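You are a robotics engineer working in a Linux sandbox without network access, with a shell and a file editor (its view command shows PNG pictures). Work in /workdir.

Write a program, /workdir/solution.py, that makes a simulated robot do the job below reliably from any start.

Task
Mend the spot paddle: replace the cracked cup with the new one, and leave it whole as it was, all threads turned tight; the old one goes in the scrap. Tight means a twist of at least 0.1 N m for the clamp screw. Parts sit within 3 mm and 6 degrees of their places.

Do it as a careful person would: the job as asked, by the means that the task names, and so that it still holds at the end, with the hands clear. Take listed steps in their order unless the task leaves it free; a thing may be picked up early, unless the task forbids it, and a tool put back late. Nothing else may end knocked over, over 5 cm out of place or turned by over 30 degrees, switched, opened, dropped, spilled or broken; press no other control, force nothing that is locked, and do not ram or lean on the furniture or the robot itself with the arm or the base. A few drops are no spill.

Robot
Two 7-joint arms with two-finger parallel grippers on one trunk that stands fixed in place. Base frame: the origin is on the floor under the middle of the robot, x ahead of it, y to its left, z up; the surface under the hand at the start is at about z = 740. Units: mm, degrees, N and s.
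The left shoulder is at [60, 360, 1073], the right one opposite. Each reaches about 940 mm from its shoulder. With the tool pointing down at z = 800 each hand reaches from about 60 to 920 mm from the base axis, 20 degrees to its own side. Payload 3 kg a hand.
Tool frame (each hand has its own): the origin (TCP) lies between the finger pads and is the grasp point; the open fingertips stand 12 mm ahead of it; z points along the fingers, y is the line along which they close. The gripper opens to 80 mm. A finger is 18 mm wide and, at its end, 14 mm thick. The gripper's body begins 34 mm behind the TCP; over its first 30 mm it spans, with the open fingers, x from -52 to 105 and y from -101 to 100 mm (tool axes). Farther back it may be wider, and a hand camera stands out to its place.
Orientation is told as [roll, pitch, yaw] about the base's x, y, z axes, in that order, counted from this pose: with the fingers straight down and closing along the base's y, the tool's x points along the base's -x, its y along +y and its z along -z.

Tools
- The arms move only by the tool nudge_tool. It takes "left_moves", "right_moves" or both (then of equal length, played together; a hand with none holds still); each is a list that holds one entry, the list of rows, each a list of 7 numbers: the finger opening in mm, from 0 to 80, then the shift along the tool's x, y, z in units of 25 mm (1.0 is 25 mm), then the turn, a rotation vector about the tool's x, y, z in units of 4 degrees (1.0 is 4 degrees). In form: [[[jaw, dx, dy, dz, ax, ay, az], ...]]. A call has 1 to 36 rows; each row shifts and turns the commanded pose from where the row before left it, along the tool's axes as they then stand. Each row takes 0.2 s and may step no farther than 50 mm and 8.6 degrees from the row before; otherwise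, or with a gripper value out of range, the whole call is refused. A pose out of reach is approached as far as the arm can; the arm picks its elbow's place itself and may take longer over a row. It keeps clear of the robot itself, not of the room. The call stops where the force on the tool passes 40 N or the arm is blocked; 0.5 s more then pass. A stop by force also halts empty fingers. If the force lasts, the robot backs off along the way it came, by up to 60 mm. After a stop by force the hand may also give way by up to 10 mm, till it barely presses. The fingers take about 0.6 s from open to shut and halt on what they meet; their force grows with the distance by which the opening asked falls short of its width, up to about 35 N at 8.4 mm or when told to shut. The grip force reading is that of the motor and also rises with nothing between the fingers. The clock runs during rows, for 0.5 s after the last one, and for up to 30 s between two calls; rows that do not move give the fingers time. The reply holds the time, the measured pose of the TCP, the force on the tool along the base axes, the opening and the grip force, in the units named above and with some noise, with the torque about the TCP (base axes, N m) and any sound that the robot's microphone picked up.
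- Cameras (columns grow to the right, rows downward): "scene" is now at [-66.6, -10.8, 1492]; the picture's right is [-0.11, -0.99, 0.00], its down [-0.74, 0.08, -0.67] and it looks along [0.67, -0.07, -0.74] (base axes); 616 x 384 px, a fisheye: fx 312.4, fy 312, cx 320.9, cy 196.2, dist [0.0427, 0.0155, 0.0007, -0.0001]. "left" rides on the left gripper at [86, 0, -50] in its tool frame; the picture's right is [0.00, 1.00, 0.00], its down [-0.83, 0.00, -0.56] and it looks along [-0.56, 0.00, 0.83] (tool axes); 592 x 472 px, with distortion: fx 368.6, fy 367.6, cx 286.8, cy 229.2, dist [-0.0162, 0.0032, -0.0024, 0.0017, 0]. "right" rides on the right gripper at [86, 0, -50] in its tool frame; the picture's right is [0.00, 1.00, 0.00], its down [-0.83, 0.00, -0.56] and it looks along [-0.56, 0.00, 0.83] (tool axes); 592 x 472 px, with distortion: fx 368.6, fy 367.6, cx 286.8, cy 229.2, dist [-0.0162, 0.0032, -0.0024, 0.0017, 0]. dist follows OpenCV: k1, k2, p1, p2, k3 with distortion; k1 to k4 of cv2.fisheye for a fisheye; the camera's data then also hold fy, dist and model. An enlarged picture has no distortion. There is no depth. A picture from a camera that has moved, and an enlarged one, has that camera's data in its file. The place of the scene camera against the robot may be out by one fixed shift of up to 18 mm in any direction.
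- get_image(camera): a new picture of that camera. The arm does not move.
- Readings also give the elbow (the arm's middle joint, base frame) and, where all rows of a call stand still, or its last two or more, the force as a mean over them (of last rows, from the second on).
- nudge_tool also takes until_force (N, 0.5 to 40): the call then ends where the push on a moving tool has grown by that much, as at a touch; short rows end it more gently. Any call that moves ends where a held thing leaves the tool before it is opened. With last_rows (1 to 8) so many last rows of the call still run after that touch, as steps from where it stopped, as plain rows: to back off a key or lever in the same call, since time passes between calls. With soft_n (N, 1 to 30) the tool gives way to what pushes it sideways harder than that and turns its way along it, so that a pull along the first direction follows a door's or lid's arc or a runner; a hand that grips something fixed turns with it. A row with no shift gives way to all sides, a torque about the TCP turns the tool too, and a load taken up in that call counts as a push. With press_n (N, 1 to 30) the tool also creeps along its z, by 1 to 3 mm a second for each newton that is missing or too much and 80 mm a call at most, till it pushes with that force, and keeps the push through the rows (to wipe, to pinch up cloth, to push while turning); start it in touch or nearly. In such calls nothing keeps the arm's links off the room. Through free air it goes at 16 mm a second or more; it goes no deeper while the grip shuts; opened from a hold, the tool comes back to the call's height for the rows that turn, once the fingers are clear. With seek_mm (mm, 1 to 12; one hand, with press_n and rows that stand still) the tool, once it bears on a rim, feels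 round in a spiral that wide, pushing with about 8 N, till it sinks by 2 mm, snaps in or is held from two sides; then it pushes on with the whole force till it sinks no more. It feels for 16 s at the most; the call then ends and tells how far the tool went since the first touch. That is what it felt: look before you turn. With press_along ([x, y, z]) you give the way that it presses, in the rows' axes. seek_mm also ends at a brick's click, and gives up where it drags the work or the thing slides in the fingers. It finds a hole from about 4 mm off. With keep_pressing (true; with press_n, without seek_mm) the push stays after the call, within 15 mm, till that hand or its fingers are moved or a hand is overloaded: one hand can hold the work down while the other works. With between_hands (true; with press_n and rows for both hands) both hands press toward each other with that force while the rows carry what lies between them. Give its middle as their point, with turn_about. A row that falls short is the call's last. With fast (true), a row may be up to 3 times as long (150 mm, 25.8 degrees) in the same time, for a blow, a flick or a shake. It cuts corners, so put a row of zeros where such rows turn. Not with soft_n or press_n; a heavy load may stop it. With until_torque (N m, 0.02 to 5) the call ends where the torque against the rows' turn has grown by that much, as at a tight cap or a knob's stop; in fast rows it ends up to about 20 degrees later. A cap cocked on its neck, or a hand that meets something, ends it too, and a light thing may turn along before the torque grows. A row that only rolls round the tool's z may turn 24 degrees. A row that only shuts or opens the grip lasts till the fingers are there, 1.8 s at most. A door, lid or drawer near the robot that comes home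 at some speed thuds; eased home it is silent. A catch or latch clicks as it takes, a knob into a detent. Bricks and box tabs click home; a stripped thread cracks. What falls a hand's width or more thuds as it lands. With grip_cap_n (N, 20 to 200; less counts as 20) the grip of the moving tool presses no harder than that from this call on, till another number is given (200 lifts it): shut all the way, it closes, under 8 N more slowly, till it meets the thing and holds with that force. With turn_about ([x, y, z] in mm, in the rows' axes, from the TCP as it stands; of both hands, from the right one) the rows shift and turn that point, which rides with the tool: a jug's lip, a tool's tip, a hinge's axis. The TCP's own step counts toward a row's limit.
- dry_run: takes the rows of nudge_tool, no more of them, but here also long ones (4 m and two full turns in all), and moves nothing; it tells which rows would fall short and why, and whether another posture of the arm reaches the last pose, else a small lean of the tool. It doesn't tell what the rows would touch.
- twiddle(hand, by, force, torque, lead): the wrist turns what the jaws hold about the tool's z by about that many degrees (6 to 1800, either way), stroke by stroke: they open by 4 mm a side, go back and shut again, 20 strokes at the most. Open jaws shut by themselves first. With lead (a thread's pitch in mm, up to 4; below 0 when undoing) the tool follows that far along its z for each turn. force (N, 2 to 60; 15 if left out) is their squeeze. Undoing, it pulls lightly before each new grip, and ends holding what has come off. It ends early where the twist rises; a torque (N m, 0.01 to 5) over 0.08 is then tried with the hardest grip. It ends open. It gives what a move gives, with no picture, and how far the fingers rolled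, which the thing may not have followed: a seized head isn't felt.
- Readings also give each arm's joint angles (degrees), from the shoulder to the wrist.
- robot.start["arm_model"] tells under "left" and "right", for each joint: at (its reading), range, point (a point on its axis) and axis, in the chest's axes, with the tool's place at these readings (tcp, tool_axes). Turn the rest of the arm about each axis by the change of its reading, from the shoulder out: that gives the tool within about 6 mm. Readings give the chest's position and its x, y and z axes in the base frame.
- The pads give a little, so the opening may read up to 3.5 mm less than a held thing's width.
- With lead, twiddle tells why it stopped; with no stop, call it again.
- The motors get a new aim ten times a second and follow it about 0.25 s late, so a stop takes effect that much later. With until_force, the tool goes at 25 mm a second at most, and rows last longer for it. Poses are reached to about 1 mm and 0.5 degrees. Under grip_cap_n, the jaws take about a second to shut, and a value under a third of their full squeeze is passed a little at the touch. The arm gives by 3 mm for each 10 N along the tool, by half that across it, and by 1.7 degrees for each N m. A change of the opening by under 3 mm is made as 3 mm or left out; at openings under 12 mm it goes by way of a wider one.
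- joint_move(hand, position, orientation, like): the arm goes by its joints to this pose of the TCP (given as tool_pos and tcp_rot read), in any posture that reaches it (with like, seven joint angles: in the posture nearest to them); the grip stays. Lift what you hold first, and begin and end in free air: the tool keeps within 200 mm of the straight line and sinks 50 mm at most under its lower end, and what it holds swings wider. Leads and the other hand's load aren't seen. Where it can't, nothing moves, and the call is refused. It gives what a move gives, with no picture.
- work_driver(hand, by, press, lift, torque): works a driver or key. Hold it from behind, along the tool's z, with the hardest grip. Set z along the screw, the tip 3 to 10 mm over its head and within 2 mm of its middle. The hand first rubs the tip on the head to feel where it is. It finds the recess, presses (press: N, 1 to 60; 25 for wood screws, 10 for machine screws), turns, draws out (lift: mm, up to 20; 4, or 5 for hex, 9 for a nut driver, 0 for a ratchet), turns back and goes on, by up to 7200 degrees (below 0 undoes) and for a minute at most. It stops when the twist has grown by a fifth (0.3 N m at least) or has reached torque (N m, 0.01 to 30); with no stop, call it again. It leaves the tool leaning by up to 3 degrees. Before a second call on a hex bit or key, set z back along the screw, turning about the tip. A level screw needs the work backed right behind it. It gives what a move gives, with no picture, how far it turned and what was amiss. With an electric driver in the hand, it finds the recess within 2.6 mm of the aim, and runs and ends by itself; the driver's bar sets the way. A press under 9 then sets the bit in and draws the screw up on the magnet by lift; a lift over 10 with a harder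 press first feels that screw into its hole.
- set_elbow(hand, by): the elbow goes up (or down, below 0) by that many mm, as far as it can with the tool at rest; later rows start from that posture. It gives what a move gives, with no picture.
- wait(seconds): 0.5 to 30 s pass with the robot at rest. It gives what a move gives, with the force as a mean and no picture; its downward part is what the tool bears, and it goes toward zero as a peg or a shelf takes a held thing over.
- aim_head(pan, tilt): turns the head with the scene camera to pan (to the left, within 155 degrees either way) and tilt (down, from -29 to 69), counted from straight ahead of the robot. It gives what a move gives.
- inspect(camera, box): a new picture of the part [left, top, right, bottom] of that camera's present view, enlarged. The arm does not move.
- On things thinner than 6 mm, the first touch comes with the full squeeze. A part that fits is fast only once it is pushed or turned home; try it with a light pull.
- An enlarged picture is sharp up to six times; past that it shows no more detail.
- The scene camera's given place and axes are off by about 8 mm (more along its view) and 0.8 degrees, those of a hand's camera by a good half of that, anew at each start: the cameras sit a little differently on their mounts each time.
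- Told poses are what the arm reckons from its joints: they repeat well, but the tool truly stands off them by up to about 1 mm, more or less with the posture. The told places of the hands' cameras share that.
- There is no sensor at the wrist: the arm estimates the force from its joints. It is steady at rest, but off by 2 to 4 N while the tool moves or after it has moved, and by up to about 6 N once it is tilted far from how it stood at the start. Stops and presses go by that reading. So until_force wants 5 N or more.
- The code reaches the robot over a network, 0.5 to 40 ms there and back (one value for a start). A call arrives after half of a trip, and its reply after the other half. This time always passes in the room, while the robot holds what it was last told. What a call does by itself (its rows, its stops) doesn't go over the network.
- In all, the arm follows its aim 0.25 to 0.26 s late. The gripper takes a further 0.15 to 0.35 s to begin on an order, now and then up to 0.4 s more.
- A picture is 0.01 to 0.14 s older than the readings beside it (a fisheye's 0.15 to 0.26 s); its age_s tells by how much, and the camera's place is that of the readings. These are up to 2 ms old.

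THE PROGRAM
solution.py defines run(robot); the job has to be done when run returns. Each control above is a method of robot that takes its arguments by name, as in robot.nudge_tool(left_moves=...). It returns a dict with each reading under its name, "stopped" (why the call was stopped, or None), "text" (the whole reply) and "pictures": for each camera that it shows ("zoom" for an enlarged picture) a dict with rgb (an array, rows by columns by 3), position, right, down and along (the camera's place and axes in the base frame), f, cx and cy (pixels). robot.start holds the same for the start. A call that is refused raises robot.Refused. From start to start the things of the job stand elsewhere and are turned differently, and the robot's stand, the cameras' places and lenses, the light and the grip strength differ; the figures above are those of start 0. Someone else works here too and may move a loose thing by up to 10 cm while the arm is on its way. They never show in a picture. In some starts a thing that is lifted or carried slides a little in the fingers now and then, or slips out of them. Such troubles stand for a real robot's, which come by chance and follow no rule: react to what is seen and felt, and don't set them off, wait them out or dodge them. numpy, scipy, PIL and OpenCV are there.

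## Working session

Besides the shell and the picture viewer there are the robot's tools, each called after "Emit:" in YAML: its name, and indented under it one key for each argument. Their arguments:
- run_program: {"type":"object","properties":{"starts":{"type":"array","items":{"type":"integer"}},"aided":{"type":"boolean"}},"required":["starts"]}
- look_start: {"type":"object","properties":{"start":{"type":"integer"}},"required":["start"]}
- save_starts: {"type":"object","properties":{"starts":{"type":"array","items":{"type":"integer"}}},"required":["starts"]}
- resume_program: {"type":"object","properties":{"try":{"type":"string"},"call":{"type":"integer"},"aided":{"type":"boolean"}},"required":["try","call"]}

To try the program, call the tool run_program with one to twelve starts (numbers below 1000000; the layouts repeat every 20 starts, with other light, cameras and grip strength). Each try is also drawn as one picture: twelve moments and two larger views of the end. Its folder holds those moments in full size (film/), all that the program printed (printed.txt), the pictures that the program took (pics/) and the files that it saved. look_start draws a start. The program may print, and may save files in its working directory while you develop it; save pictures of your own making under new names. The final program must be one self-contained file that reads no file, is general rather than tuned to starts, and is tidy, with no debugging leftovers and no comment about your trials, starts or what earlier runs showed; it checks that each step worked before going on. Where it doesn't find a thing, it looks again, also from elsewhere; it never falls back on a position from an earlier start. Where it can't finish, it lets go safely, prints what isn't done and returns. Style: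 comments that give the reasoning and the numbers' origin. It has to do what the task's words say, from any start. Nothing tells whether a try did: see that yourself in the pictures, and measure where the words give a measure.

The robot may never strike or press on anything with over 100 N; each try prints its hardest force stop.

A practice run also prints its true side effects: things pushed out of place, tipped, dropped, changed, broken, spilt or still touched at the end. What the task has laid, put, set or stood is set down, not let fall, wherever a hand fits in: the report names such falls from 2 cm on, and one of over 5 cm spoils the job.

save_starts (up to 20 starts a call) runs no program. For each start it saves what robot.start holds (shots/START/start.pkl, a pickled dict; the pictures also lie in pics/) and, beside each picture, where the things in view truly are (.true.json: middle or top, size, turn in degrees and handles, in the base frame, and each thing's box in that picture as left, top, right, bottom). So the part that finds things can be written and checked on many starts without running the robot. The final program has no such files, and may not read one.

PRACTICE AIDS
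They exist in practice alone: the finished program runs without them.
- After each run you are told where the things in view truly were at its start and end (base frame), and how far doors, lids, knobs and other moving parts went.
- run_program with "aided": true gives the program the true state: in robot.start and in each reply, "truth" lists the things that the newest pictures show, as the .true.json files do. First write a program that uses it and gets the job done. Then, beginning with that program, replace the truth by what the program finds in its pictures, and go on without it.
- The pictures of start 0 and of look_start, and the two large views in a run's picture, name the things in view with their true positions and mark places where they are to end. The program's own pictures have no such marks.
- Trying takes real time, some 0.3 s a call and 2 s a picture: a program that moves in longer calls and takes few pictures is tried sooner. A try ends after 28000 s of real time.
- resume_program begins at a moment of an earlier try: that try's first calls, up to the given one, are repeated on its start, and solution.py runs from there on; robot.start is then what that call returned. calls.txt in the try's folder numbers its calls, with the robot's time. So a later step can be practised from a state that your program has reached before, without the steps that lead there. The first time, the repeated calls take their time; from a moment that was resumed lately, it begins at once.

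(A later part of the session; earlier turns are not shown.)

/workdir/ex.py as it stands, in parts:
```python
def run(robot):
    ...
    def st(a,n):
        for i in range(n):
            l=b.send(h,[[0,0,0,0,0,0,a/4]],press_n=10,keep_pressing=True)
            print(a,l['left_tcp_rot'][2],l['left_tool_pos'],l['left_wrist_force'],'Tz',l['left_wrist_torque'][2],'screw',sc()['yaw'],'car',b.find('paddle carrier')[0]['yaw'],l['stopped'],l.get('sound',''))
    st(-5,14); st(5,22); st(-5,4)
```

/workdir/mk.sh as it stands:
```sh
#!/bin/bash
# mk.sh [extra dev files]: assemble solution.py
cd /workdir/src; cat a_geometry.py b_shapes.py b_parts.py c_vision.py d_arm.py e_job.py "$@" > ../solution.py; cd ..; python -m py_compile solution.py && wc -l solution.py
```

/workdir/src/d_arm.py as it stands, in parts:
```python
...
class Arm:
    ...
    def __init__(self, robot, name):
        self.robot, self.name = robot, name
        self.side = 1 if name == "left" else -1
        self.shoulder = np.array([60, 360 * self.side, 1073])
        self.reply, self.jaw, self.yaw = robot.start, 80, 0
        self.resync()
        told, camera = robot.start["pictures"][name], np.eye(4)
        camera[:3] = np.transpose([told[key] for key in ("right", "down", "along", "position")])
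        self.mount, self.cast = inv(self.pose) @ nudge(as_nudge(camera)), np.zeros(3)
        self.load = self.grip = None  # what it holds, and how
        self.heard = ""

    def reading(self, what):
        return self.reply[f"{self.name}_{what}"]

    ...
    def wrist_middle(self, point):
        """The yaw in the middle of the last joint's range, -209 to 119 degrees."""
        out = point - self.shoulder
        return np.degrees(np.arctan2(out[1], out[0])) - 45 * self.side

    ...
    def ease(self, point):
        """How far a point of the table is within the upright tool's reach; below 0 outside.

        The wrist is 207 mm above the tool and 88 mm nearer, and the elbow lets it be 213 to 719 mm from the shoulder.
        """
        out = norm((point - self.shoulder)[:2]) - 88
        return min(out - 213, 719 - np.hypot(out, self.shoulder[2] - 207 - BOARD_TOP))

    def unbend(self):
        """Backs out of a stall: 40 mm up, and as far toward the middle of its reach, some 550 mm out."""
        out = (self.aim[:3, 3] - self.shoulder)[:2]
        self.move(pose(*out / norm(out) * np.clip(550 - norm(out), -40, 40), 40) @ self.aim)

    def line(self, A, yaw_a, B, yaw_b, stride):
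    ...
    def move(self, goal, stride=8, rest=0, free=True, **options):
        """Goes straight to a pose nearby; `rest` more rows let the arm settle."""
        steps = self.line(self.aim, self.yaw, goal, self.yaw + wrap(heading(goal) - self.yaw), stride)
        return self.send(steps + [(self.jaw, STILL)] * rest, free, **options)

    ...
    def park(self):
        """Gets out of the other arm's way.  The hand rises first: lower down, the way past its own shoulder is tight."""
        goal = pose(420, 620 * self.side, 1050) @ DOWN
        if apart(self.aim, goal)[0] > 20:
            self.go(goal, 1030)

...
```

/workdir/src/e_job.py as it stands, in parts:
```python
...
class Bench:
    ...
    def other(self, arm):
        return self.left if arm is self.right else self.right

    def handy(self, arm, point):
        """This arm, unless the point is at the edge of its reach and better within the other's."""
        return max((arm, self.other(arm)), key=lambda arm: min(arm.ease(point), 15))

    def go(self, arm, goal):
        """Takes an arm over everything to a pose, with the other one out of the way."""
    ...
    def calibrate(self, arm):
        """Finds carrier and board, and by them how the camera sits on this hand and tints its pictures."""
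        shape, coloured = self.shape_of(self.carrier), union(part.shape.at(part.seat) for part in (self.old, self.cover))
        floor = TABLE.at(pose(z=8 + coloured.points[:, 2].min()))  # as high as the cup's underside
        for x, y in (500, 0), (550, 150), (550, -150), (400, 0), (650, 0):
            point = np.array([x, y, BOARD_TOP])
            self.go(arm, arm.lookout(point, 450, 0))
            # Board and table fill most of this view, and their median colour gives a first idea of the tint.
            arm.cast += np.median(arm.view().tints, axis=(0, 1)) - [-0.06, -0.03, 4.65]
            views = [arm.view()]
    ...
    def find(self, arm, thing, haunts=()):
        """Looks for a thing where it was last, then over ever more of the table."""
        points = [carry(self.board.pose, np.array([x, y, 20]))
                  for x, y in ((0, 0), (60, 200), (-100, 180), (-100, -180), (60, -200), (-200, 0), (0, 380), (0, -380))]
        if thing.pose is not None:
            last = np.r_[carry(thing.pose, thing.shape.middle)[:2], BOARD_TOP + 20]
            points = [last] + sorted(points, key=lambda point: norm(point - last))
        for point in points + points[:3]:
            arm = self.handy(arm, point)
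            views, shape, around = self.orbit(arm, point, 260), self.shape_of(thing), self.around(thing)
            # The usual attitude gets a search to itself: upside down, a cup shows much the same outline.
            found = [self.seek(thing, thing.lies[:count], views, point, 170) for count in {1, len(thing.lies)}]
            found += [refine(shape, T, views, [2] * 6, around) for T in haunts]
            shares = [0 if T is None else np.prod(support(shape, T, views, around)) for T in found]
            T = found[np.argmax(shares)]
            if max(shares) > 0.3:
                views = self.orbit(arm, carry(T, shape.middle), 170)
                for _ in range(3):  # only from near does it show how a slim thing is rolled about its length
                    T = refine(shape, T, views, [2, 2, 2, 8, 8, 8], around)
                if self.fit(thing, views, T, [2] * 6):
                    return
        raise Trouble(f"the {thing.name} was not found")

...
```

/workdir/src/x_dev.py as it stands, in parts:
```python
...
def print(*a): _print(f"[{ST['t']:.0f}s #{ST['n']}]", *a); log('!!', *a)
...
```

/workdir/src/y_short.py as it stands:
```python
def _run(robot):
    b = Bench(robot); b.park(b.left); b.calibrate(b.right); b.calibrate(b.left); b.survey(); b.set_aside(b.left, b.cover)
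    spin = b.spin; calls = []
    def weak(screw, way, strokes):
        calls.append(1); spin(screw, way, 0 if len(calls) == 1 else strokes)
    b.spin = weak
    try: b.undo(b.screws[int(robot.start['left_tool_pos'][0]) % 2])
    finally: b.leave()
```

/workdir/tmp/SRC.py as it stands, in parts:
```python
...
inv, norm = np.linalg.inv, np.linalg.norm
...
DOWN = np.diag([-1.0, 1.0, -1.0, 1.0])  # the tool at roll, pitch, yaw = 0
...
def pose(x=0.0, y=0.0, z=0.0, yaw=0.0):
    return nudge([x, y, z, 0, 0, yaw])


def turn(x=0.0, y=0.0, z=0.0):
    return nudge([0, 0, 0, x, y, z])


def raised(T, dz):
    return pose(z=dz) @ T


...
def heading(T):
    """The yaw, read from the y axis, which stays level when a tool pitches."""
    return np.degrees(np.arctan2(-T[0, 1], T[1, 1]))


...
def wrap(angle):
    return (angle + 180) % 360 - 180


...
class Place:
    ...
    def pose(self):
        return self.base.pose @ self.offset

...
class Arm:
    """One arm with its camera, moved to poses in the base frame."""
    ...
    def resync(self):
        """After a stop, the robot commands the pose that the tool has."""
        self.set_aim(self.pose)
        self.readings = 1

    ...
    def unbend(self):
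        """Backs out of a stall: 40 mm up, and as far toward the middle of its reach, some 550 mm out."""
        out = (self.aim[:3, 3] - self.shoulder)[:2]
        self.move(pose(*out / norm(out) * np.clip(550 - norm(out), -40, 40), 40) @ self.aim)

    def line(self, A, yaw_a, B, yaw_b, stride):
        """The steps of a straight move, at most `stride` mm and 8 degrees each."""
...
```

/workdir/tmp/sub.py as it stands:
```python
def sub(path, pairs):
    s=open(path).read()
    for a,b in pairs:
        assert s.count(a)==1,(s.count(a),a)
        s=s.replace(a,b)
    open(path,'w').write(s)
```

Emit:
run_program:
  starts: [600,601,602,603,604,605,606,607,608,609]
  aided: false

```text
start 600: the program ran to its end; ended at 1057 s after 522 calls; force stops 0; side effects: none; picture: runs/065_start600/film.png
truly, at the start (base frame, mm): new cup middle [595.0, 250.0, 765.0], turned -90.0 degrees; rubber pad strip middle [455.0, 50.0, 794.0], turned -90.0 degrees; clamp bar middle [455.0, 50.0, 801.0], turned -90.0 degrees; screw cover middle [455.0, 50.0, 813.0], turned -90.0 degrees; cracked cup middle [414.0, 50.0, 783.0], turned -90.0 degrees; scrap top [575.0, -90.0, 752.0], turned -90.0 degrees; red scrap tray middle [575.0, -90.0, 760.0], turned -90.0 degrees; cross screwdriver middle [435.0, -208.0, 763.0], turned 0.0 degrees; spot paddle board middle [485.0, 50.0, 756.0], turned -90.0 degrees; spot paddle leaflet middle [786.0, 60.0, 873.0], turned -86.0 degrees; paddle carrier middle [427.0, 50.0, 780.0], turned -90.0 degrees
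truly, at the end (base frame, mm): new cup middle [414.0, 50.0, 783.0], turned -90.0 degrees; rubber pad strip middle [454.0, 51.0, 794.0], turned -90.0 degrees; clamp bar middle [455.0, 50.0, 801.0], turned -90.0 degrees; clamp screw middle [454.0, 14.0, 796.0], turned 96.0 degrees; screw cover middle [454.0, 50.0, 813.0], turned -90.0 degrees; cracked cup middle [576.0, -90.0, 769.0], turned -90.0 degrees; scrap top [575.0, -90.0, 752.0], turned -90.0 degrees; sponge middle [640.0, 820.0, 820.0]; disinfectant spray middle [630.0, 967.0, 917.0], turned 0.0 degrees
truly, parts that move: disinfectant spray trigger turns from 0 (shut) to 22 (open) degrees: -0 at the start, -0 to -0 on the way, -0 at the end
The paddle is mended.

start 601: the program ran to its end; ended at 1099 s after 539 calls; force stops 0; side effects: none; picture: runs/065_start601/film.png
truly, at the start (base frame, mm): new cup middle [629.0, -31.0, 765.0], turned 11.0 degrees; rubber pad strip middle [505.0, -50.0, 794.0], turned -90.0 degrees; clamp bar middle [505.0, -50.0, 801.0], turned -90.0 degrees; screw cover middle [505.0, -50.0, 813.0], turned -90.0 degrees; cracked cup middle [464.0, -50.0, 783.0], turned -90.0 degrees; scrap top [625.0, -190.0, 752.0], turned -90.0 degrees; cross screwdriver middle [485.0, -308.0, 763.0], turned 0.0 degrees; red scrap tray middle [625.0, -190.0, 760.0], turned -90.0 degrees; paddle carrier middle [477.0, -50.0, 780.0], turned -90.0 degrees; spot paddle board middle [535.0, -50.0, 756.0], turned -90.0 degrees; spot paddle leaflet middle [836.0, -3.0, 873.0], turned -94.0 degrees
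truly, at the end (base frame, mm): new cup middle [465.0, -50.0, 783.0], turned -90.0 degrees; rubber pad strip middle [506.0, -49.0, 794.0], turned -90.0 degrees; clamp bar middle [506.0, -50.0, 801.0], turned -90.0 degrees; clamp screw middle [505.0, -86.0, 796.0], turned 79.0 degrees; screw cover middle [505.0, -50.0, 813.0], turned -91.0 degrees; cracked cup middle [625.0, -190.0, 769.0], turned 0.0 degrees; scrap top [625.0, -190.0, 752.0], turned -90.0 degrees; sponge middle [690.0, 720.0, 820.0]; disinfectant spray middle [680.0, 867.0, 917.0], turned 0.0 degrees; cross screwdriver middle [475.0, -305.0, 763.0], turned -1.0 degrees
The paddle is mended.

start 602: the program ran to its end; ended at 1081 s after 529 calls; force stops 0; side effects: none; picture: runs/065_start602/film.png
truly, at the start (base frame, mm): new cup middle [695.0, 250.0, 765.0], turned -90.0 degrees; rubber pad strip middle [555.0, 50.0, 794.0], turned -90.0 degrees; clamp bar middle [555.0, 50.0, 801.0], turned -90.0 degrees; screw cover middle [555.0, 50.0, 813.0], turned -90.0 degrees; cracked cup middle [514.0, 50.0, 783.0], turned -90.0 degrees; scrap top [675.0, -90.0, 752.0], turned -90.0 degrees; paddle carrier middle [527.0, 50.0, 780.0], turned -90.0 degrees; cross screwdriver middle [535.0, -208.0, 763.0], turned 0.0 degrees; red scrap tray middle [675.0, -90.0, 760.0], turned -90.0 degrees; spot paddle board middle [585.0, 50.0, 756.0], turned -90.0 degrees; spot paddle leaflet middle [881.0, 18.0, 873.0], turned -87.0 degrees
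truly, at the end (base frame, mm): new cup middle [515.0, 48.0, 783.0], turned -89.0 degrees; rubber pad strip middle [556.0, 49.0, 794.0], turned -89.0 degrees; clamp bar middle [556.0, 49.0, 801.0], turned -89.0 degrees; clamp screw middle [556.0, 13.0, 796.0], turned 89.0 degrees; screw cover middle [556.0, 49.0, 813.0], turned -89.0 degrees; cracked cup middle [675.0, -89.0, 769.0], turned 0.0 degrees; scrap top [675.0, -90.0, 752.0], turned -90.0 degrees; sponge middle [740.0, 820.0, 820.0]
The paddle is mended.

start 603: the program ran to its end; ended at 1113 s after 532 calls; force stops 0; side effects: none; picture: runs/065_start603/film.png
truly, at the start (base frame, mm): new cup middle [523.0, 139.0, 765.0], turned -83.0 degrees; clamp bar middle [405.0, 0.0, 801.0], turned -90.0 degrees; screw cover middle [405.0, 0.0, 813.0], turned -90.0 degrees; cracked cup middle [364.0, 0.0, 783.0], turned -90.0 degrees; scrap top [525.0, -140.0, 752.0], turned -90.0 degrees; red scrap tray middle [525.0, -140.0, 760.0], turned -90.0 degrees; spot paddle leaflet middle [745.0, -25.0, 873.0], turned -85.0 degrees; cross screwdriver middle [385.0, -258.0, 763.0], turned 0.0 degrees; spot paddle board middle [435.0, 0.0, 756.0], turned -90.0 degrees; paddle carrier middle [377.0, 0.0, 780.0], turned -90.0 degrees
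truly, at the end (base frame, mm): new cup middle [365.0, -1.0, 783.0], turned -90.0 degrees; rubber pad strip middle [405.0, -2.0, 794.0], turned -90.0 degrees; clamp bar middle [405.0, -2.0, 801.0], turned -90.0 degrees; clamp screw middle [405.0, -37.0, 796.0], turned 94.0 degrees; screw cover middle [405.0, -1.0, 813.0], turned -91.0 degrees; cracked cup middle [525.0, -140.0, 769.0], turned -90.0 degrees; scrap top [525.0, -140.0, 752.0], turned -90.0 degrees; sponge middle [590.0, 770.0, 820.0]; disinfectant spray middle [580.0, 917.0, 917.0], turned 0.0 degrees
truly, parts that move: disinfectant spray trigger turns from 0 (shut) to 22 (open) degrees: -0 at the start, -0 to -0 on the way, -0 at the end
The paddle is mended.

start 604: the program ran to its end; ended at 1079 s after 516 calls; force stops 0; side effects: none; picture: runs/065_start604/film.png
truly, at the start (base frame, mm): new cup middle [669.0, 193.0, 765.0], turned -109.0 degrees; rubber pad strip middle [505.0, -100.0, 794.0], turned -90.0 degrees; clamp bar middle [505.0, -100.0, 801.0], turned -90.0 degrees; screw cover middle [505.0, -100.0, 813.0], turned -90.0 degrees; cracked cup middle [464.0, -100.0, 783.0], turned -90.0 degrees; scrap top [625.0, -240.0, 752.0], turned -90.0 degrees; cross screwdriver middle [485.0, -358.0, 763.0], turned 0.0 degrees; paddle carrier middle [477.0, -100.0, 780.0], turned -90.0 degrees; spot paddle board middle [535.0, -100.0, 756.0], turned -90.0 degrees; red scrap tray middle [625.0, -240.0, 760.0], turned -90.0 degrees; spot paddle leaflet middle [861.0, -134.0, 873.0], turned -95.0 degrees
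truly, at the end (base frame, mm): new cup middle [465.0, -100.0, 783.0], turned -90.0 degrees; rubber pad strip middle [505.0, -100.0, 794.0], turned -90.0 degrees; clamp bar middle [505.0, -100.0, 801.0], turned -90.0 degrees; clamp screw middle [504.0, -136.0, 796.0], turned 104.0 degrees; screw cover middle [505.0, -100.0, 813.0], turned -90.0 degrees; cracked cup middle [625.0, -239.0, 769.0], turned 0.0 degrees; scrap top [625.0, -240.0, 752.0], turned -90.0 degrees; sponge middle [690.0, 670.0, 820.0]; disinfectant spray middle [680.0, 817.0, 917.0], turned 0.0 degrees; cross screwdriver middle [488.0, -356.0, 763.0], turned -1.0 degrees
The paddle is mended.

start 605: the program ran to its end; ended at 1071 s after 520 calls; force stops 0; side effects: none; picture: runs/065_start605/film.png
truly, at the start (base frame, mm): new cup middle [485.0, 229.0, 765.0], turned -173.0 degrees; rubber pad strip middle [405.0, -50.0, 794.0], turned -90.0 degrees; clamp bar middle [405.0, -50.0, 801.0], turned -90.0 degrees; screw cover middle [405.0, -50.0, 813.0], turned -90.0 degrees; cracked cup middle [364.0, -50.0, 783.0], turned -90.0 degrees; scrap top [525.0, -190.0, 752.0], turned -90.0 degrees; red scrap tray middle [525.0, -190.0, 760.0], turned -90.0 degrees; cross screwdriver middle [385.0, -308.0, 763.0], turned 0.0 degrees; paddle carrier middle [377.0, -50.0, 780.0], turned -90.0 degrees; spot paddle board middle [435.0, -50.0, 756.0], turned -90.0 degrees; spot paddle leaflet middle [726.0, 7.0, 873.0], turned -92.0 degrees
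truly, at the end (base frame, mm): new cup middle [364.0, -50.0, 783.0], turned -90.0 degrees; rubber pad strip middle [404.0, -51.0, 794.0], turned -90.0 degrees; clamp bar middle [404.0, -50.0, 801.0], turned -90.0 degrees; clamp screw middle [404.0, -87.0, 796.0], turned 102.0 degrees; screw cover middle [404.0, -51.0, 813.0], turned -90.0 degrees; cracked cup middle [525.0, -191.0, 769.0], turned 180.0 degrees; scrap top [525.0, -190.0, 752.0], turned -90.0 degrees; sponge middle [590.0, 720.0, 820.0]; disinfectant spray middle [580.0, 867.0, 917.0], turned 0.0 degrees; cross screwdriver middle [387.0, -307.0, 763.0], turned -1.0 degrees
The paddle is mended.

start 606: the program ran to its end; ended at 1131 s after 615 calls; force stops 0; side effects: none; picture: runs/065_start606/film.png
truly, at the start (base frame, mm): new cup middle [597.0, 69.0, 765.0], turned -128.0 degrees; rubber pad strip middle [455.0, -50.0, 794.0], turned -90.0 degrees; clamp bar middle [455.0, -50.0, 801.0], turned -90.0 degrees; screw cover middle [455.0, -50.0, 813.0], turned -90.0 degrees; cracked cup middle [414.0, -50.0, 783.0], turned -90.0 degrees; scrap top [575.0, -190.0, 752.0], turned -90.0 degrees; cross screwdriver middle [435.0, -308.0, 763.0], turned 0.0 degrees; paddle carrier middle [427.0, -50.0, 780.0], turned -90.0 degrees; spot paddle board middle [485.0, -50.0, 756.0], turned -90.0 degrees; red scrap tray middle [575.0, -190.0, 760.0], turned -90.0 degrees; spot paddle leaflet middle [797.0, -92.0, 873.0], turned -86.0 degrees
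truly, at the end (base frame, mm): new cup middle [414.0, -52.0, 783.0], turned -89.0 degrees; rubber pad strip middle [454.0, -52.0, 794.0], turned -89.0 degrees; clamp bar middle [454.0, -51.0, 801.0], turned -89.0 degrees; clamp screw middle [454.0, -88.0, 796.0], turned 94.0 degrees; screw cover middle [454.0, -52.0, 813.0], turned -90.0 degrees; cracked cup middle [575.0, -190.0, 769.0], turned -90.0 degrees; scrap top [575.0, -190.0, 752.0], turned -90.0 degrees; sponge middle [640.0, 720.0, 820.0]; disinfectant spray middle [630.0, 867.0, 917.0], turned 0.0 degrees; cross screwdriver middle [437.0, -306.0, 763.0], turned -1.0 degrees
truly, parts that move: disinfectant spray trigger turns from 0 (shut) to 22 (open) degrees: -0 at the start, -0 to -0 on the way, -0 at the end
Trying again: the hand did not get to the screw cover.
Trying again: the hand did not get to the screw cover.
The paddle is mended.

start 607: the program ran to its end; ended at 1216 s after 614 calls; force stops 0; side effects: none; picture: runs/065_start607/film.png
truly, at the start (base frame, mm): new cup middle [591.0, 112.0, 765.0], turned 88.0 degrees; rubber pad strip middle [455.0, 0.0, 794.0], turned -90.0 degrees; clamp bar middle [455.0, 0.0, 801.0], turned -90.0 degrees; screw cover middle [455.0, 0.0, 813.0], turned -90.0 degrees; cracked cup middle [414.0, 0.0, 783.0], turned -90.0 degrees; scrap top [575.0, -140.0, 752.0], turned -90.0 degrees; cross screwdriver middle [435.0, -258.0, 763.0], turned 0.0 degrees; red scrap tray middle [575.0, -140.0, 760.0], turned -90.0 degrees; paddle carrier middle [427.0, 0.0, 780.0], turned -90.0 degrees; spot paddle board middle [485.0, 0.0, 756.0], turned -90.0 degrees; spot paddle leaflet middle [824.0, -36.0, 873.0], turned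 -87.0 degrees
truly, at the end (base frame, mm): new cup middle [414.0, 0.0, 783.0], turned -89.0 degrees; rubber pad strip middle [454.0, 0.0, 794.0], turned -89.0 degrees; clamp bar middle [454.0, 0.0, 801.0], turned -89.0 degrees; clamp screw middle [454.0, -35.0, 796.0], turned 99.0 degrees; screw cover middle [454.0, 1.0, 813.0], turned -89.0 degrees; cracked cup middle [593.0, -140.0, 769.0], turned -3.0 degrees; scrap top [575.0, -140.0, 752.0], turned -90.0 degrees; sponge middle [640.0, 770.0, 820.0]; disinfectant spray middle [630.0, 917.0, 917.0], turned 0.0 degrees
truly, parts that move: disinfectant spray trigger turns from 0 (shut) to 22 (open) degrees: -0 at the start, -0 to -0 on the way, -0 at the end
Trying again: the new cup slipped out of the fingers.
Trying again: the screwdriver slipped out of the fingers.
The paddle is mended.

start 608: the program ran to its end; ended at 1079 s after 528 calls; force stops 0; side effects: none; picture: runs/065_start608/film.png
truly, at the start (base frame, mm): new cup middle [647.0, 48.0, 765.0], turned -126.0 degrees; rubber pad strip middle [505.0, -100.0, 794.0], turned -90.0 degrees; clamp bar middle [505.0, -100.0, 801.0], turned -90.0 degrees; screw cover middle [505.0, -100.0, 813.0], turned -90.0 degrees; cracked cup middle [464.0, -100.0, 783.0], turned -90.0 degrees; scrap top [625.0, -240.0, 752.0], turned -90.0 degrees; cross screwdriver middle [485.0, -358.0, 763.0], turned 0.0 degrees; red scrap tray middle [625.0, -240.0, 760.0], turned -90.0 degrees; paddle carrier middle [477.0, -100.0, 780.0], turned -90.0 degrees; spot paddle board middle [535.0, -100.0, 756.0], turned -90.0 degrees
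truly, at the end (base frame, mm): new cup middle [465.0, -100.0, 783.0], turned -90.0 degrees; rubber pad strip middle [505.0, -99.0, 794.0], turned -89.0 degrees; clamp bar middle [505.0, -99.0, 801.0], turned -90.0 degrees; clamp screw middle [505.0, -135.0, 796.0], turned 78.0 degrees; screw cover middle [505.0, -99.0, 813.0], turned -90.0 degrees; cracked cup middle [625.0, -240.0, 769.0], turned 90.0 degrees; scrap top [625.0, -240.0, 752.0], turned -90.0 degrees; disinfectant spray trigger middle [680.0, 780.0, 979.0], turned to -0.0 degrees (shut 0.0, open 22.0); sponge middle [690.0, 670.0, 820.0]; disinfectant spray middle [680.0, 817.0, 917.0], turned 0.0 degrees; cross screwdriver middle [487.0, -356.0, 763.0], turned -1.0 degrees
truly, parts that move: disinfectant spray trigger turns from 0 (shut) to 22 (open) degrees: -0 at the start, -0 to -0 on the way, -0 at the end
The paddle is mended.

start 609: the program ran to its end; ended at 1074 s after 546 calls; force stops 0; side effects: none; picture: runs/065_start609/film.png
truly, at the start (base frame, mm): new cup middle [595.0, 200.0, 765.0], turned -90.0 degrees; rubber pad strip middle [455.0, 0.0, 794.0], turned -90.0 degrees; clamp bar middle [455.0, 0.0, 801.0], turned -90.0 degrees; screw cover middle [455.0, 0.0, 813.0], turned -90.0 degrees; cracked cup middle [414.0, 0.0, 783.0], turned -90.0 degrees; scrap top [575.0, -140.0, 752.0], turned -90.0 degrees; cross screwdriver middle [435.0, -258.0, 763.0], turned 0.0 degrees; red scrap tray middle [575.0, -140.0, 760.0], turned -90.0 degrees; paddle carrier middle [427.0, 0.0, 780.0], turned -90.0 degrees; spot paddle board middle [485.0, 0.0, 756.0], turned -90.0 degrees; spot paddle leaflet middle [779.0, -4.0, 873.0], turned -92.0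 degrees
truly, at the end (base frame, mm): new cup middle [415.0, -1.0, 783.0], turned -89.0 degrees; rubber pad strip middle [456.0, 0.0, 794.0], turned -89.0 degrees; clamp bar middle [456.0, 1.0, 801.0], turned -89.0 degrees; clamp screw middle [456.0, -36.0, 796.0], turned 122.0 degrees; screw cover middle [456.0, 0.0, 813.0], turned -89.0 degrees; cracked cup middle [577.0, -139.0, 769.0], turned 90.0 degrees; scrap top [575.0, -140.0, 752.0], turned -90.0 degrees; sponge middle [640.0, 770.0, 820.0]; disinfectant spray middle [630.0, 917.0, 917.0], turned 0.0 degrees
truly, parts that move: disinfectant spray trigger turns from 0 (shut) to 22 (open) degrees: -0 at the start, -0 to -0 on the way, -0 at the end
The paddle is mended.
```

View /workdir/runs/065_start606/film.png

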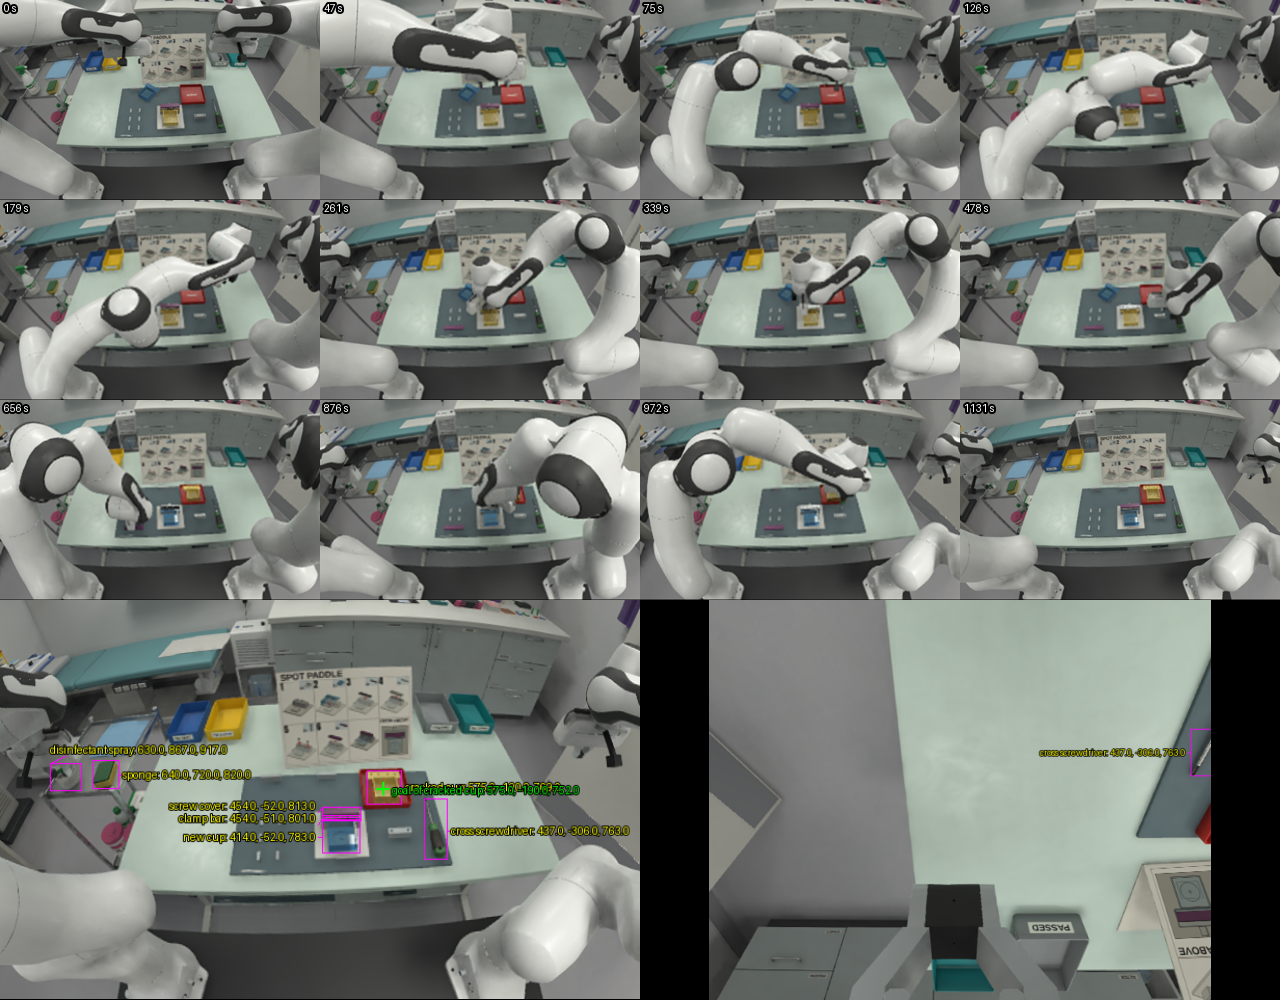

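View /workdir/runs/065_start607/film.png

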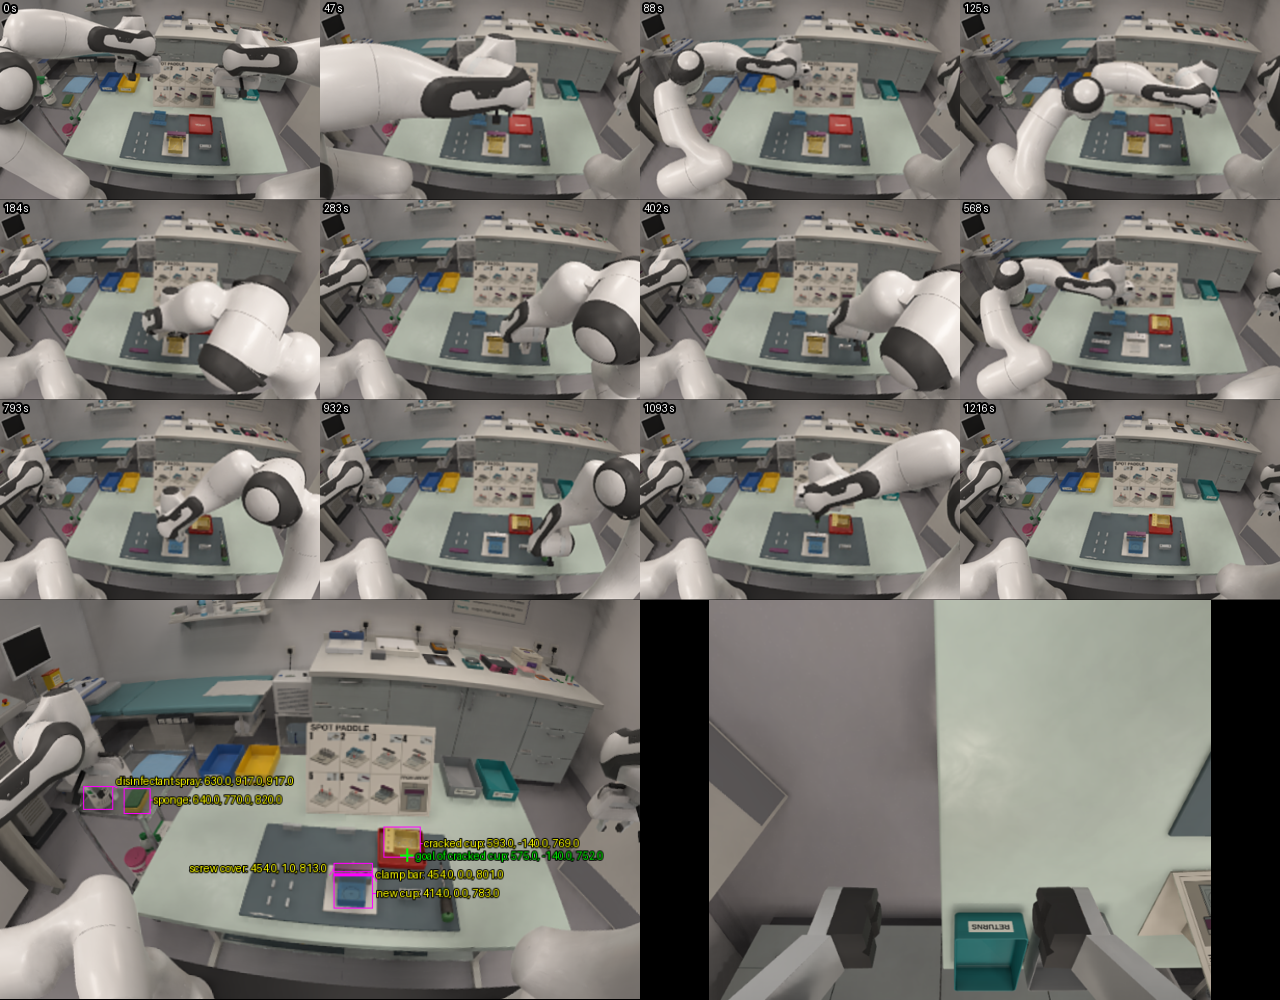

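```bash
cd /workdir && awk '{printf "%s:%s%s ", $1,$2,substr($4,1,1)} NR%20==0{print ""}' runs/065_start606/calls.txt; echo; echo; awk '{printf "%s:%s%s ", $1,$2,substr($4,1,1)} NR%20==0{print ""}' runs/065_start609/calls.txt | head -5
```

```text
1:3.6n 2:6.3n 3:6.3g 4:6.4g 5:11.2n 6:11.2g 7:14.4n 8:14.4g 9:17.5n 10:17.5g 11:25.3n 12:29.4n 13:29.4g 14:29.4g 15:34.3n 16:34.3g 17:37.4n 18:37.4g 19:40.6n 20:40.6g 
21:47.1n 22:47.1g 23:52.5n 24:52.6g 25:55.7n 26:55.7g 27:58.9n 28:58.9g 29:68.8n 30:68.8g 31:71.9n 32:71.9g 33:75.1n 34:75.1g 35:82.0n 36:82.0g 37:85.1n 38:85.1g 39:88.3n 40:88.3g 
41:105.8n 42:105.8g 43:109.0n 44:109.0g 45:112.1n 46:112.1g 47:118.5n 48:118.5g 49:121.7n 50:121.7g 51:126.3n 52:126.3g 53:133.8n 54:134.5n 55:135.2n 56:135.9n 57:135.9g 58:136.9n 59:137.6n 60:138.5n 
61:139.3n 62:139.3g 63:140.5n 64:141.2n 65:142.1n 66:142.8n 67:142.8g 68:146.4n 69:147.1n 70:147.8n 71:148.5n 72:149.2n 73:150.5n 74:151.5n 75:152.2n 76:153.0n 77:153.8n 78:153.8g 79:154.7n 80:155.4n 
81:156.1n 82:156.8n 83:156.8g 84:157.6n 85:158.4n 86:159.2n 87:159.9n 88:159.9g 89:160.6n 90:161.3n 91:162.3n 92:163.1n 93:163.1g 94:167.9n 95:168.8n 96:169.5n 97:170.2n 98:170.2g 99:171.0n 100:171.7n 
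101:172.4n 102:173.1n 103:173.1g 104:174.0n 105:174.7n 106:175.4n 107:176.3n 108:176.3g 109:178.9n 110:179.6n 111:180.3n 112:181.5n 113:181.5g 114:182.2n 115:182.9n 116:183.6n 117:184.3n 118:184.4g 119:185.1n 120:185.8n 
121:186.7n 122:187.4n 123:187.4g 124:192.8n 125:193.5n 126:194.2n 127:194.9n 128:194.9g 129:195.7n 130:196.7n 131:197.4n 132:198.2n 133:198.2g 134:198.9n 135:199.8n 136:200.5n 137:201.2n 138:201.3g 139:204.3n 140:205.2n 
141:205.9n 142:206.9n 143:206.9g 144:208.0n 145:208.9n 146:209.7n 147:210.6n 148:211.3n 149:214.7n 150:217.9n 151:217.9g 152:219.5n 153:219.5g 154:221.0n 155:223.6n 156:224.5n 157:225.6n 158:226.5n 159:227.2n 160:227.9n 
161:228.6n 162:232.2n 163:232.2g 164:233.6n 165:234.5n 166:235.4n 167:236.5n 168:237.8n 169:240.0n 170:240.0g 171:241.7n 172:247.6n 173:251.7n 174:251.7g 175:253.4n 176:255.3n 177:256.0n 178:259.9n 179:261.1n 180:261.8n 
181:262.7n 182:272.8n 183:282.3n 184:292.0n 185:301.7n 186:311.6n 187:321.4n 188:330.9n 189:331.8n 190:332.7n 191:333.8n 192:335.1n 193:337.4n 194:337.4g 195:339.0n 196:341.5n 197:342.4n 198:343.7n 199:344.6n 200:345.5n 
201:346.5n 202:347.4n 203:350.6n 204:350.6i 205:350.9g 206:352.2n 207:353.1n 208:356.4n 209:358.1n 210:359.4n 211:363.2n 212:363.3g 213:364.1n 214:366.7n 215:366.7g 216:368.4n 217:370.3n 218:371.1n 219:375.0n 220:376.1n 
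221:376.8n 222:377.9n 223:388.2n 224:398.8n 225:408.7n 226:418.4n 227:427.7n 228:437.4n 229:446.9n 230:447.8n 231:448.7n 232:449.9n 233:451.2n 234:453.4n 235:453.4g 236:455.0n 237:457.5n 238:458.4n 239:459.5n 240:460.4n 
241:461.4n 242:462.3n 243:463.2n 244:466.0n 245:466.0i 246:466.3g 247:467.6n 248:468.6n 249:471.9n 250:473.0n 251:474.3n 252:478.2n 253:478.2g 254:484.1n 255:488.6n 256:488.6g 257:490.2n 258:492.7n 259:493.6n 260:494.7n 
261:495.7n 262:496.6n 263:497.5n 264:498.4n 265:501.7n 266:501.7g 267:503.2n 268:504.1n 269:505.1n 270:506.4n 271:507.7n 272:509.2n 273:509.2g 274:512.1n 275:512.1g 276:513.6n 277:516.1n 278:516.9n 279:520.6n 280:521.7n 
281:522.8n 282:523.7n 283:524.6n 284:525.6n 285:526.5n 286:529.8n 287:529.8g 288:531.2n 289:532.1n 290:533.1n 291:534.5n 292:535.8n 293:537.4n 294:537.4g 295:543.9n 296:549.5n 297:549.5g 298:552.0n 299:552.0g 300:553.5n 
301:556.0n 302:556.9n 303:558.5n 304:559.5n 305:560.4n 306:561.3n 307:562.2n 308:565.7n 309:565.7g 310:567.3n 311:568.2n 312:572.0n 313:572.9n 314:574.2n 315:575.8n 316:575.8g 317:584.1n 318:589.6n 319:589.6g 320:592.4n 
321:592.4g 322:593.9n 323:596.4n 324:597.4n 325:599.0n 326:599.9n 327:600.8n 328:601.7n 329:602.6n 330:606.4n 331:606.4g 332:608.0n 333:608.9n 334:610.8n 335:610.8g 336:614.0n 337:614.9n 338:616.2n 339:617.8n 340:617.8g 
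341:621.8n 342:621.8g 343:624.5n 344:624.5g 345:626.0n 346:628.5n 347:629.5n 348:630.6n 349:631.5n 350:632.4n 351:633.3n 352:634.2n 353:637.2n 354:637.2g 355:637.5g 356:638.7n 357:639.6n 358:641.5n 359:641.5g 360:643.1n 
361:644.6n 362:645.9n 363:647.5n 364:647.5g 365:649.6n 366:649.6g 367:652.5n 368:652.5g 369:654.0n 370:656.5n 371:657.4n 372:658.5n 373:659.4n 374:660.3n 375:661.3n 376:662.2n 377:665.1n 378:665.1g 379:665.5g 380:666.6n 
381:667.6n 382:669.5n 383:670.4n 384:671.7n 385:673.4n 386:673.4g 387:680.3n 388:684.4n 389:684.4g 390:687.1n 391:687.1g 392:688.6n 393:691.1n 394:691.8n 395:693.1n 396:694.0n 397:694.9n 398:695.9n 399:696.8n 400:699.6n 
401:699.6i 402:699.9g 403:701.1n 404:702.0n 405:705.5n 406:707.0n 407:708.3n 408:711.7n 409:711.7g 410:712.8n 411:714.9n 412:715.0g 413:716.7n 414:718.6n 415:719.3n 416:723.4n 417:724.5n 418:725.2n 419:726.4n 420:736.1n 
421:745.6n 422:755.5n 423:765.4n 424:774.7n 425:784.4n 426:794.1n 427:795.0n 428:795.9n 429:797.0n 430:797.8n 431:801.7n 432:803.0n 433:806.3n 434:806.3g 435:809.0n 436:809.0g 437:810.5n 438:813.1n 439:813.8n 440:814.7n 
441:815.6n 442:816.5n 443:817.5n 444:818.4n 445:821.0n 446:821.0i 447:821.3g 448:822.5n 449:823.4n 450:826.9n 451:828.0n 452:829.3n 453:832.8n 454:832.8g 455:833.8n 456:835.9n 457:835.9g 458:837.6n 459:839.3n 460:840.0n 
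461:844.0n 462:845.1n 463:845.8n 464:846.9n 465:856.4n 466:866.5n 467:876.4n 468:886.1n 469:896.1n 470:905.4n 471:914.7n 472:916.2n 473:917.1n 474:918.2n 475:919.0n 476:923.1n 477:924.4n 478:930.8n 479:937.0n 480:937.0g 
481:938.5n 482:941.0n 483:941.9n 484:943.5n 485:944.4n 486:945.3n 487:946.3n 488:947.2n 489:954.3n 490:957.4n 491:959.1n 492:960.4n 493:961.8n 494:963.1n 495:964.4n 496:965.7n 497:967.0n 498:968.3n 499:969.6n 500:970.7n 
501:971.9n 502:972.6n 503:978.9n 504:978.9g 505:979.2g 506:980.4n 507:984.1n 508:985.8n 509:987.6n 510:989.0n 511:990.7n 512:990.7g 513:990.7g 514:991.8n 515:994.1n 516:995.3n 517:996.4n 518:997.5n 519:998.6n 520:999.7n 
521:1000.8n 522:1001.9n 523:1003.0n 524:1004.2n 525:1005.3n 526:1006.4n 527:1007.5n 528:1008.6n 529:1009.7n 530:1010.9n 531:1012.0n 532:1013.1n 533:1014.2n 534:1016.1n 535:1019.0n 536:1019.0g 537:1019.4g 538:1020.5n 539:1024.0n 540:1025.7n 
541:1027.3n 542:1028.6n 543:1030.3n 544:1030.3g 545:1030.4g 546:1031.5n 547:1034.0n 548:1035.1n 549:1036.2n 550:1037.4n 551:1038.5n 552:1039.6n 553:1040.7n 554:1041.8n 555:1042.9n 556:1044.0n 557:1045.2n 558:1046.3n 559:1047.4n 560:1048.5n 
561:1049.6n 562:1050.7n 563:1051.8n 564:1053.0n 565:1054.1n 566:1055.2n 567:1056.3n 568:1058.2n 569:1062.9n 570:1062.9g 571:1066.2n 572:1067.3n 573:1068.5n 574:1069.6n 575:1070.7n 576:1071.8n 577:1072.9n 578:1074.0n 579:1075.1n 580:1076.2n 
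581:1077.4n 582:1080.7n 583:1081.6n 584:1082.9n 585:1084.5n 586:1084.5g 587:1088.7n 588:1088.7g 589:1091.6n 590:1091.6g 591:1093.1n 592:1095.6n 593:1096.5n 594:1097.6n 595:1098.4n 596:1099.1n 597:1099.8n 598:1100.5n 599:1103.6n 600:1103.6g 
601:1104.0g 602:1105.1n 603:1106.0n 604:1107.6n 605:1108.7n 606:1110.0n 607:1111.5n 608:1111.5g 609:1113.2n 610:1114.9n 611:1120.4n 612:1122.3n 613:1123.5n 614:1124.8n 615:1130.9n 

1:3.6n 2:6.1n 3:6.1g 4:6.1g 5:10.9n 6:10.9g 7:14.1n 8:14.1g 9:17.2n 10:17.2g 11:24.8n 12:28.9n 13:28.9g 14:29.0g 15:33.7n 16:33.7g 17:36.8n 18:36.8g 19:40.0n 20:40.0g 
21:46.3n 22:46.3g 23:51.5n 24:51.5g 25:54.6n 26:54.6g 27:57.8n 28:57.8g 29:67.7n 30:67.7g 31:70.8n 32:70.8g 33:74.0n 34:74.0g 35:81.3n 36:81.3g 37:84.4n 38:84.4g 39:87.5n 40:87.5g 
41:104.9n 42:104.9g 43:108.1n 44:108.1g 45:111.2n 46:111.2g 47:118.0n 48:118.0g 49:121.1n 50:121.1g 51:124.3n 52:124.3g 53:132.4n 54:132.4g 55:135.6n 56:135.6g 57:138.7n 58:138.7g 59:143.8n 60:143.8g 
61:145.3n 62:147.8n 63:148.7n 64:149.8n 65:150.5n 66:151.2n 67:151.9n 68:152.6n 69:156.2n 70:156.2g 71:157.6n 72:158.5n 73:159.4n 74:160.5n 75:161.8n 76:163.3n 77:163.3g 78:165.2n 79:170.9n 80:175.5n 
81:175.5g 82:177.1n 83:179.0n 84:179.7n 85:183.8n 86:184.9n 87:185.7n 88:186.8n 89:197.1n 90:207.0n 91:216.7n 92:226.2n 93:235.7n 94:245.0n 95:254.5n 96:255.4n 97:256.3n 98:257.4n 99:258.7n 100:260.7n 
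```

```bash
cd /workdir && cat > src/z_test.py <<'EOF'


def run(robot):
    robot.start["pictures"] = robot.get_image(camera="left")["pictures"]
    arm = Arm(robot, "left")
    def show(tag):
        r = arm.reply
        print(tag, r['left_tool_pos'], r['left_tcp_rot'], r['left_joint angles'], r['left_elbow'], r['stopped'], [r[k] for k in r if 'out of reach' in k or 'allow' in k])
    def dry(tag, goal):
        steps = arm.line(arm.aim, arm.yaw, goal, arm.yaw + wrap(heading(goal) - arm.yaw), 20)
        rows = [[80.0, *map(float, np.divide(v, [25, 25, 25, 4, 4, 4]))] for _, v in steps]
        print('DRY', tag, robot.dry_run(left_moves=[rows])['text'][:400].replace('\n', ' | '))
    show('at')
    out = (arm.aim[:3, 3] - arm.shoulder) * [1, 1, 0]; out /= norm(out)
    dry('in', pose(*(-80 * out)) @ arm.aim); dry('up', raised(arm.aim, 60)); dry('down', raised(arm.aim, -40))
    dry('yaw+', arm.aim @ turn(z=40)); dry('yaw-', arm.aim @ turn(z=-40))
    arm.unbend(); show('unbent')
    arm.unbend(); show('unbent')
    arm.reply = robot.set_elbow(hand='left', by=200); show('elbow'); arm.resync()
    dry('in', pose(*(-80 * out)) @ arm.aim); dry('up', raised(arm.aim, 60))
    arm.unbend(); show('unbent')
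EOF
./mk.sh z_test.py
```

```text
1556 solution.py
```

Emit:
resume_program:
  try: "065_start606"
  call: 53

```text
start 606: the program ran to its end; ended at 139 s after 12 calls; force stops 0; side effects: none; picture: runs/066_start606/film.png
truly, at the start (base frame, mm): new cup middle [597.0, 69.0, 765.0], turned -128.0 degrees; rubber pad strip middle [455.0, -50.0, 794.0], turned -90.0 degrees; clamp bar middle [455.0, -50.0, 801.0], turned -90.0 degrees; screw cover middle [455.0, -50.0, 813.0], turned -90.0 degrees; cracked cup middle [414.0, -50.0, 783.0], turned -90.0 degrees; scrap top [575.0, -190.0, 752.0], turned -90.0 degrees; cross screwdriver middle [435.0, -308.0, 763.0], turned 0.0 degrees; paddle carrier middle [427.0, -50.0, 780.0], turned -90.0 degrees; spot paddle board middle [485.0, -50.0, 756.0], turned -90.0 degrees; red scrap tray middle [575.0, -190.0, 760.0], turned -90.0 degrees; spot paddle leaflet middle [797.0, -92.0, 873.0], turned -86.0 degrees
truly, at the end (base frame, mm): screw cover middle [455.0, -50.0, 813.0], turned -90.0 degrees; cracked cup middle [414.0, -50.0, 783.0], turned -90.0 degrees; scrap top [575.0, -190.0, 752.0], turned -90.0 degrees; cross screwdriver middle [435.0, -308.0, 763.0], turned 0.0 degrees; red scrap tray middle [575.0, -190.0, 760.0], turned -90.0 degrees; paddle carrier middle [427.0, -50.0, 780.0], turned -90.0 degrees; spot paddle board middle [485.0, -50.0, 756.0], turned -90.0 degrees; spot paddle leaflet middle [797.0, -92.0, 873.0], turned -86.0 degrees
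truly, parts that move: disinfectant spray trigger turns from 0 (shut) to 22 (open) degrees: -0 at the start, -0 to -0 on the way, -0 at the end
at [474.9, -317.7, 899.1] [0.0, 0.1, 169.2] [58.2, 84.3, 6.1, 5.5, -6.1, 90.1, -132.0] [222.9, 81.0, 1023.2] None ['row 2 (row 2: joint 4 at its end (1 is at the shoulder); short by 32.0 mm and 0.0 degrees)', [70.0, -250.0]]
DRY in left hand would fall short: row 1, 2, 3, 4 (row 1: joint 4 at its end (1 is at the shoulder); short by 20.0 mm and 0.0 degrees; another posture of the arm reaches the last pose)
DRY up every row is in reach
DRY down every row is in reach
DRY yaw+ every row is in reach
DRY yaw- every row is in reach
unbent [474.0, -317.4, 900.9] [0.0, 0.0, 169.2] [58.2, 84.3, 6.1, 5.3, -6.1, 90.5, -132.0] [221.9, 81.0, 1023.0] None ['row 1 (row 1: joint 4 at its end (1 is at the shoulder); short by 5.0 mm and 0.0 degrees)', [70.0, -250.0]]
unbent [474.0, -317.0, 903.4] [-0.5, 0.0, 169.2] [58.3, 83.6, 6.0, 6.1, -6.3, 90.7, -131.9] [223.0, 80.9, 1027.0] None ['row 1 (row 1: joint 4 at its end (1 is at the shoulder); short by 5.0 mm and 0.0 degrees)', [70.0, -250.0]]
elbow [473.9, -316.9, 903.3] [-0.4, -0.2, 169.3] [55.8, 89.3, 133.3, 6.4, -133.1, 95.5, -130.3] [187.9, 65.1, 1133.1] None ['row 1']
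DRY in left hand would fall short: row 1, 2, 3, 4 (row 1: joint 4 at its end (1 is at the shoulder); short by 20.0 mm and 0.0 degrees; another posture of the arm reaches the last pose)
DRY up every row is in reach
unbent [474.1, -316.1, 905.3] [-0.4, -0.3, 169.3] [55.7, 88.9, 129.3, 6.0, -129.1, 95.5, -130.3] [184.7, 64.1, 1132.1] None ['row 1 (row 1: joint 4 at its end (1 is at the shoulder); short by 5.0 mm and 0.0 degrees)', [70.0, -240.0]]
```

```bash
cd /workdir && python - <<'EOF'
import sys; sys.path.insert(0,'tmp')
from sub import sub
sub('src/d_arm.py', [("""        self.move(pose(*out / norm(out) * np.clip(550 - norm(out), -40, 40), 40) @ self.aim)
""", """        inward = pose(*out / norm(out) * np.clip(550 - norm(out), -40, 40))
        if self.move(raised(inward @ self.aim, 40)) or self.reply["stopped"]:
            return
        # An elbow that has snapped through its stretched position bends again only
        # in a move by the joints, and on that the tool may sink by 50 mm.
        self.move(raised(self.aim, 50))
        with suppress(self.robot.Refused):
            self.reply = self.robot.joint_move(hand=self.name, position=(inward @ self.aim)[:3, 3].tolist(),
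                                               orientation=self.reading("tcp_rot"), like=self.posture)
            self.resync()
"""), ("""        self.resync()
        told, camera""", """        self.posture = self.reading("joint angles")  # an easy one, with the elbow up
        self.resync()
        told, camera""")])
sub('src/e_job.py', [("""    def handy(self, arm, point):
        \"\"\"This arm, unless the point is at the edge of its reach and better within the other's.\"\"\"
        return max((arm, self.other(arm)), key=lambda arm: min(arm.ease(point), 15))
""", """    def handy(self, arm, point, margin=15):
        \"\"\"This arm, unless the point is at the edge of its reach and better within the other's.\"\"\"
        return max((arm, self.other(arm)), key=lambda arm: min(arm.ease(point), margin))
"""), ("""            arm = self.handy(arm, point)
""", """            arm = self.handy(arm, point, 80)  # the hand circles it 60 mm off
""")])
EOF
cat > src/z_test.py <<'EOF'


def run(robot):
    robot.start["pictures"] = robot.get_image(camera="left")["pictures"]
    arm = Arm(robot, "left"); arm.posture = [7.4, 0.5, 2.9, 120.2, 0.0, 59.3, 10.3]
    arm.yaw = arm.wrist_middle(arm.aim[:3, 3]) + wrap(arm.yaw - arm.wrist_middle(arm.aim[:3, 3]))
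    def show(tag):
        r = arm.reply
        print(tag, r['time'], r['left_tool_pos'], r['left_tcp_rot'], r['left_joint angles'], r['left_elbow'], r['stopped'], [r[k] for k in r if 'out of reach' in k or 'allow' in k], arm.yaw)
    show('at'); arm.unbend(); show('unbent')
    print(arm.go(pose(455, -50, 870, -90) @ DOWN, 830)); show('cover')
    arm.park(); show('park')
EOF
./mk.sh z_test.py
```

```text
1557 solution.py
```

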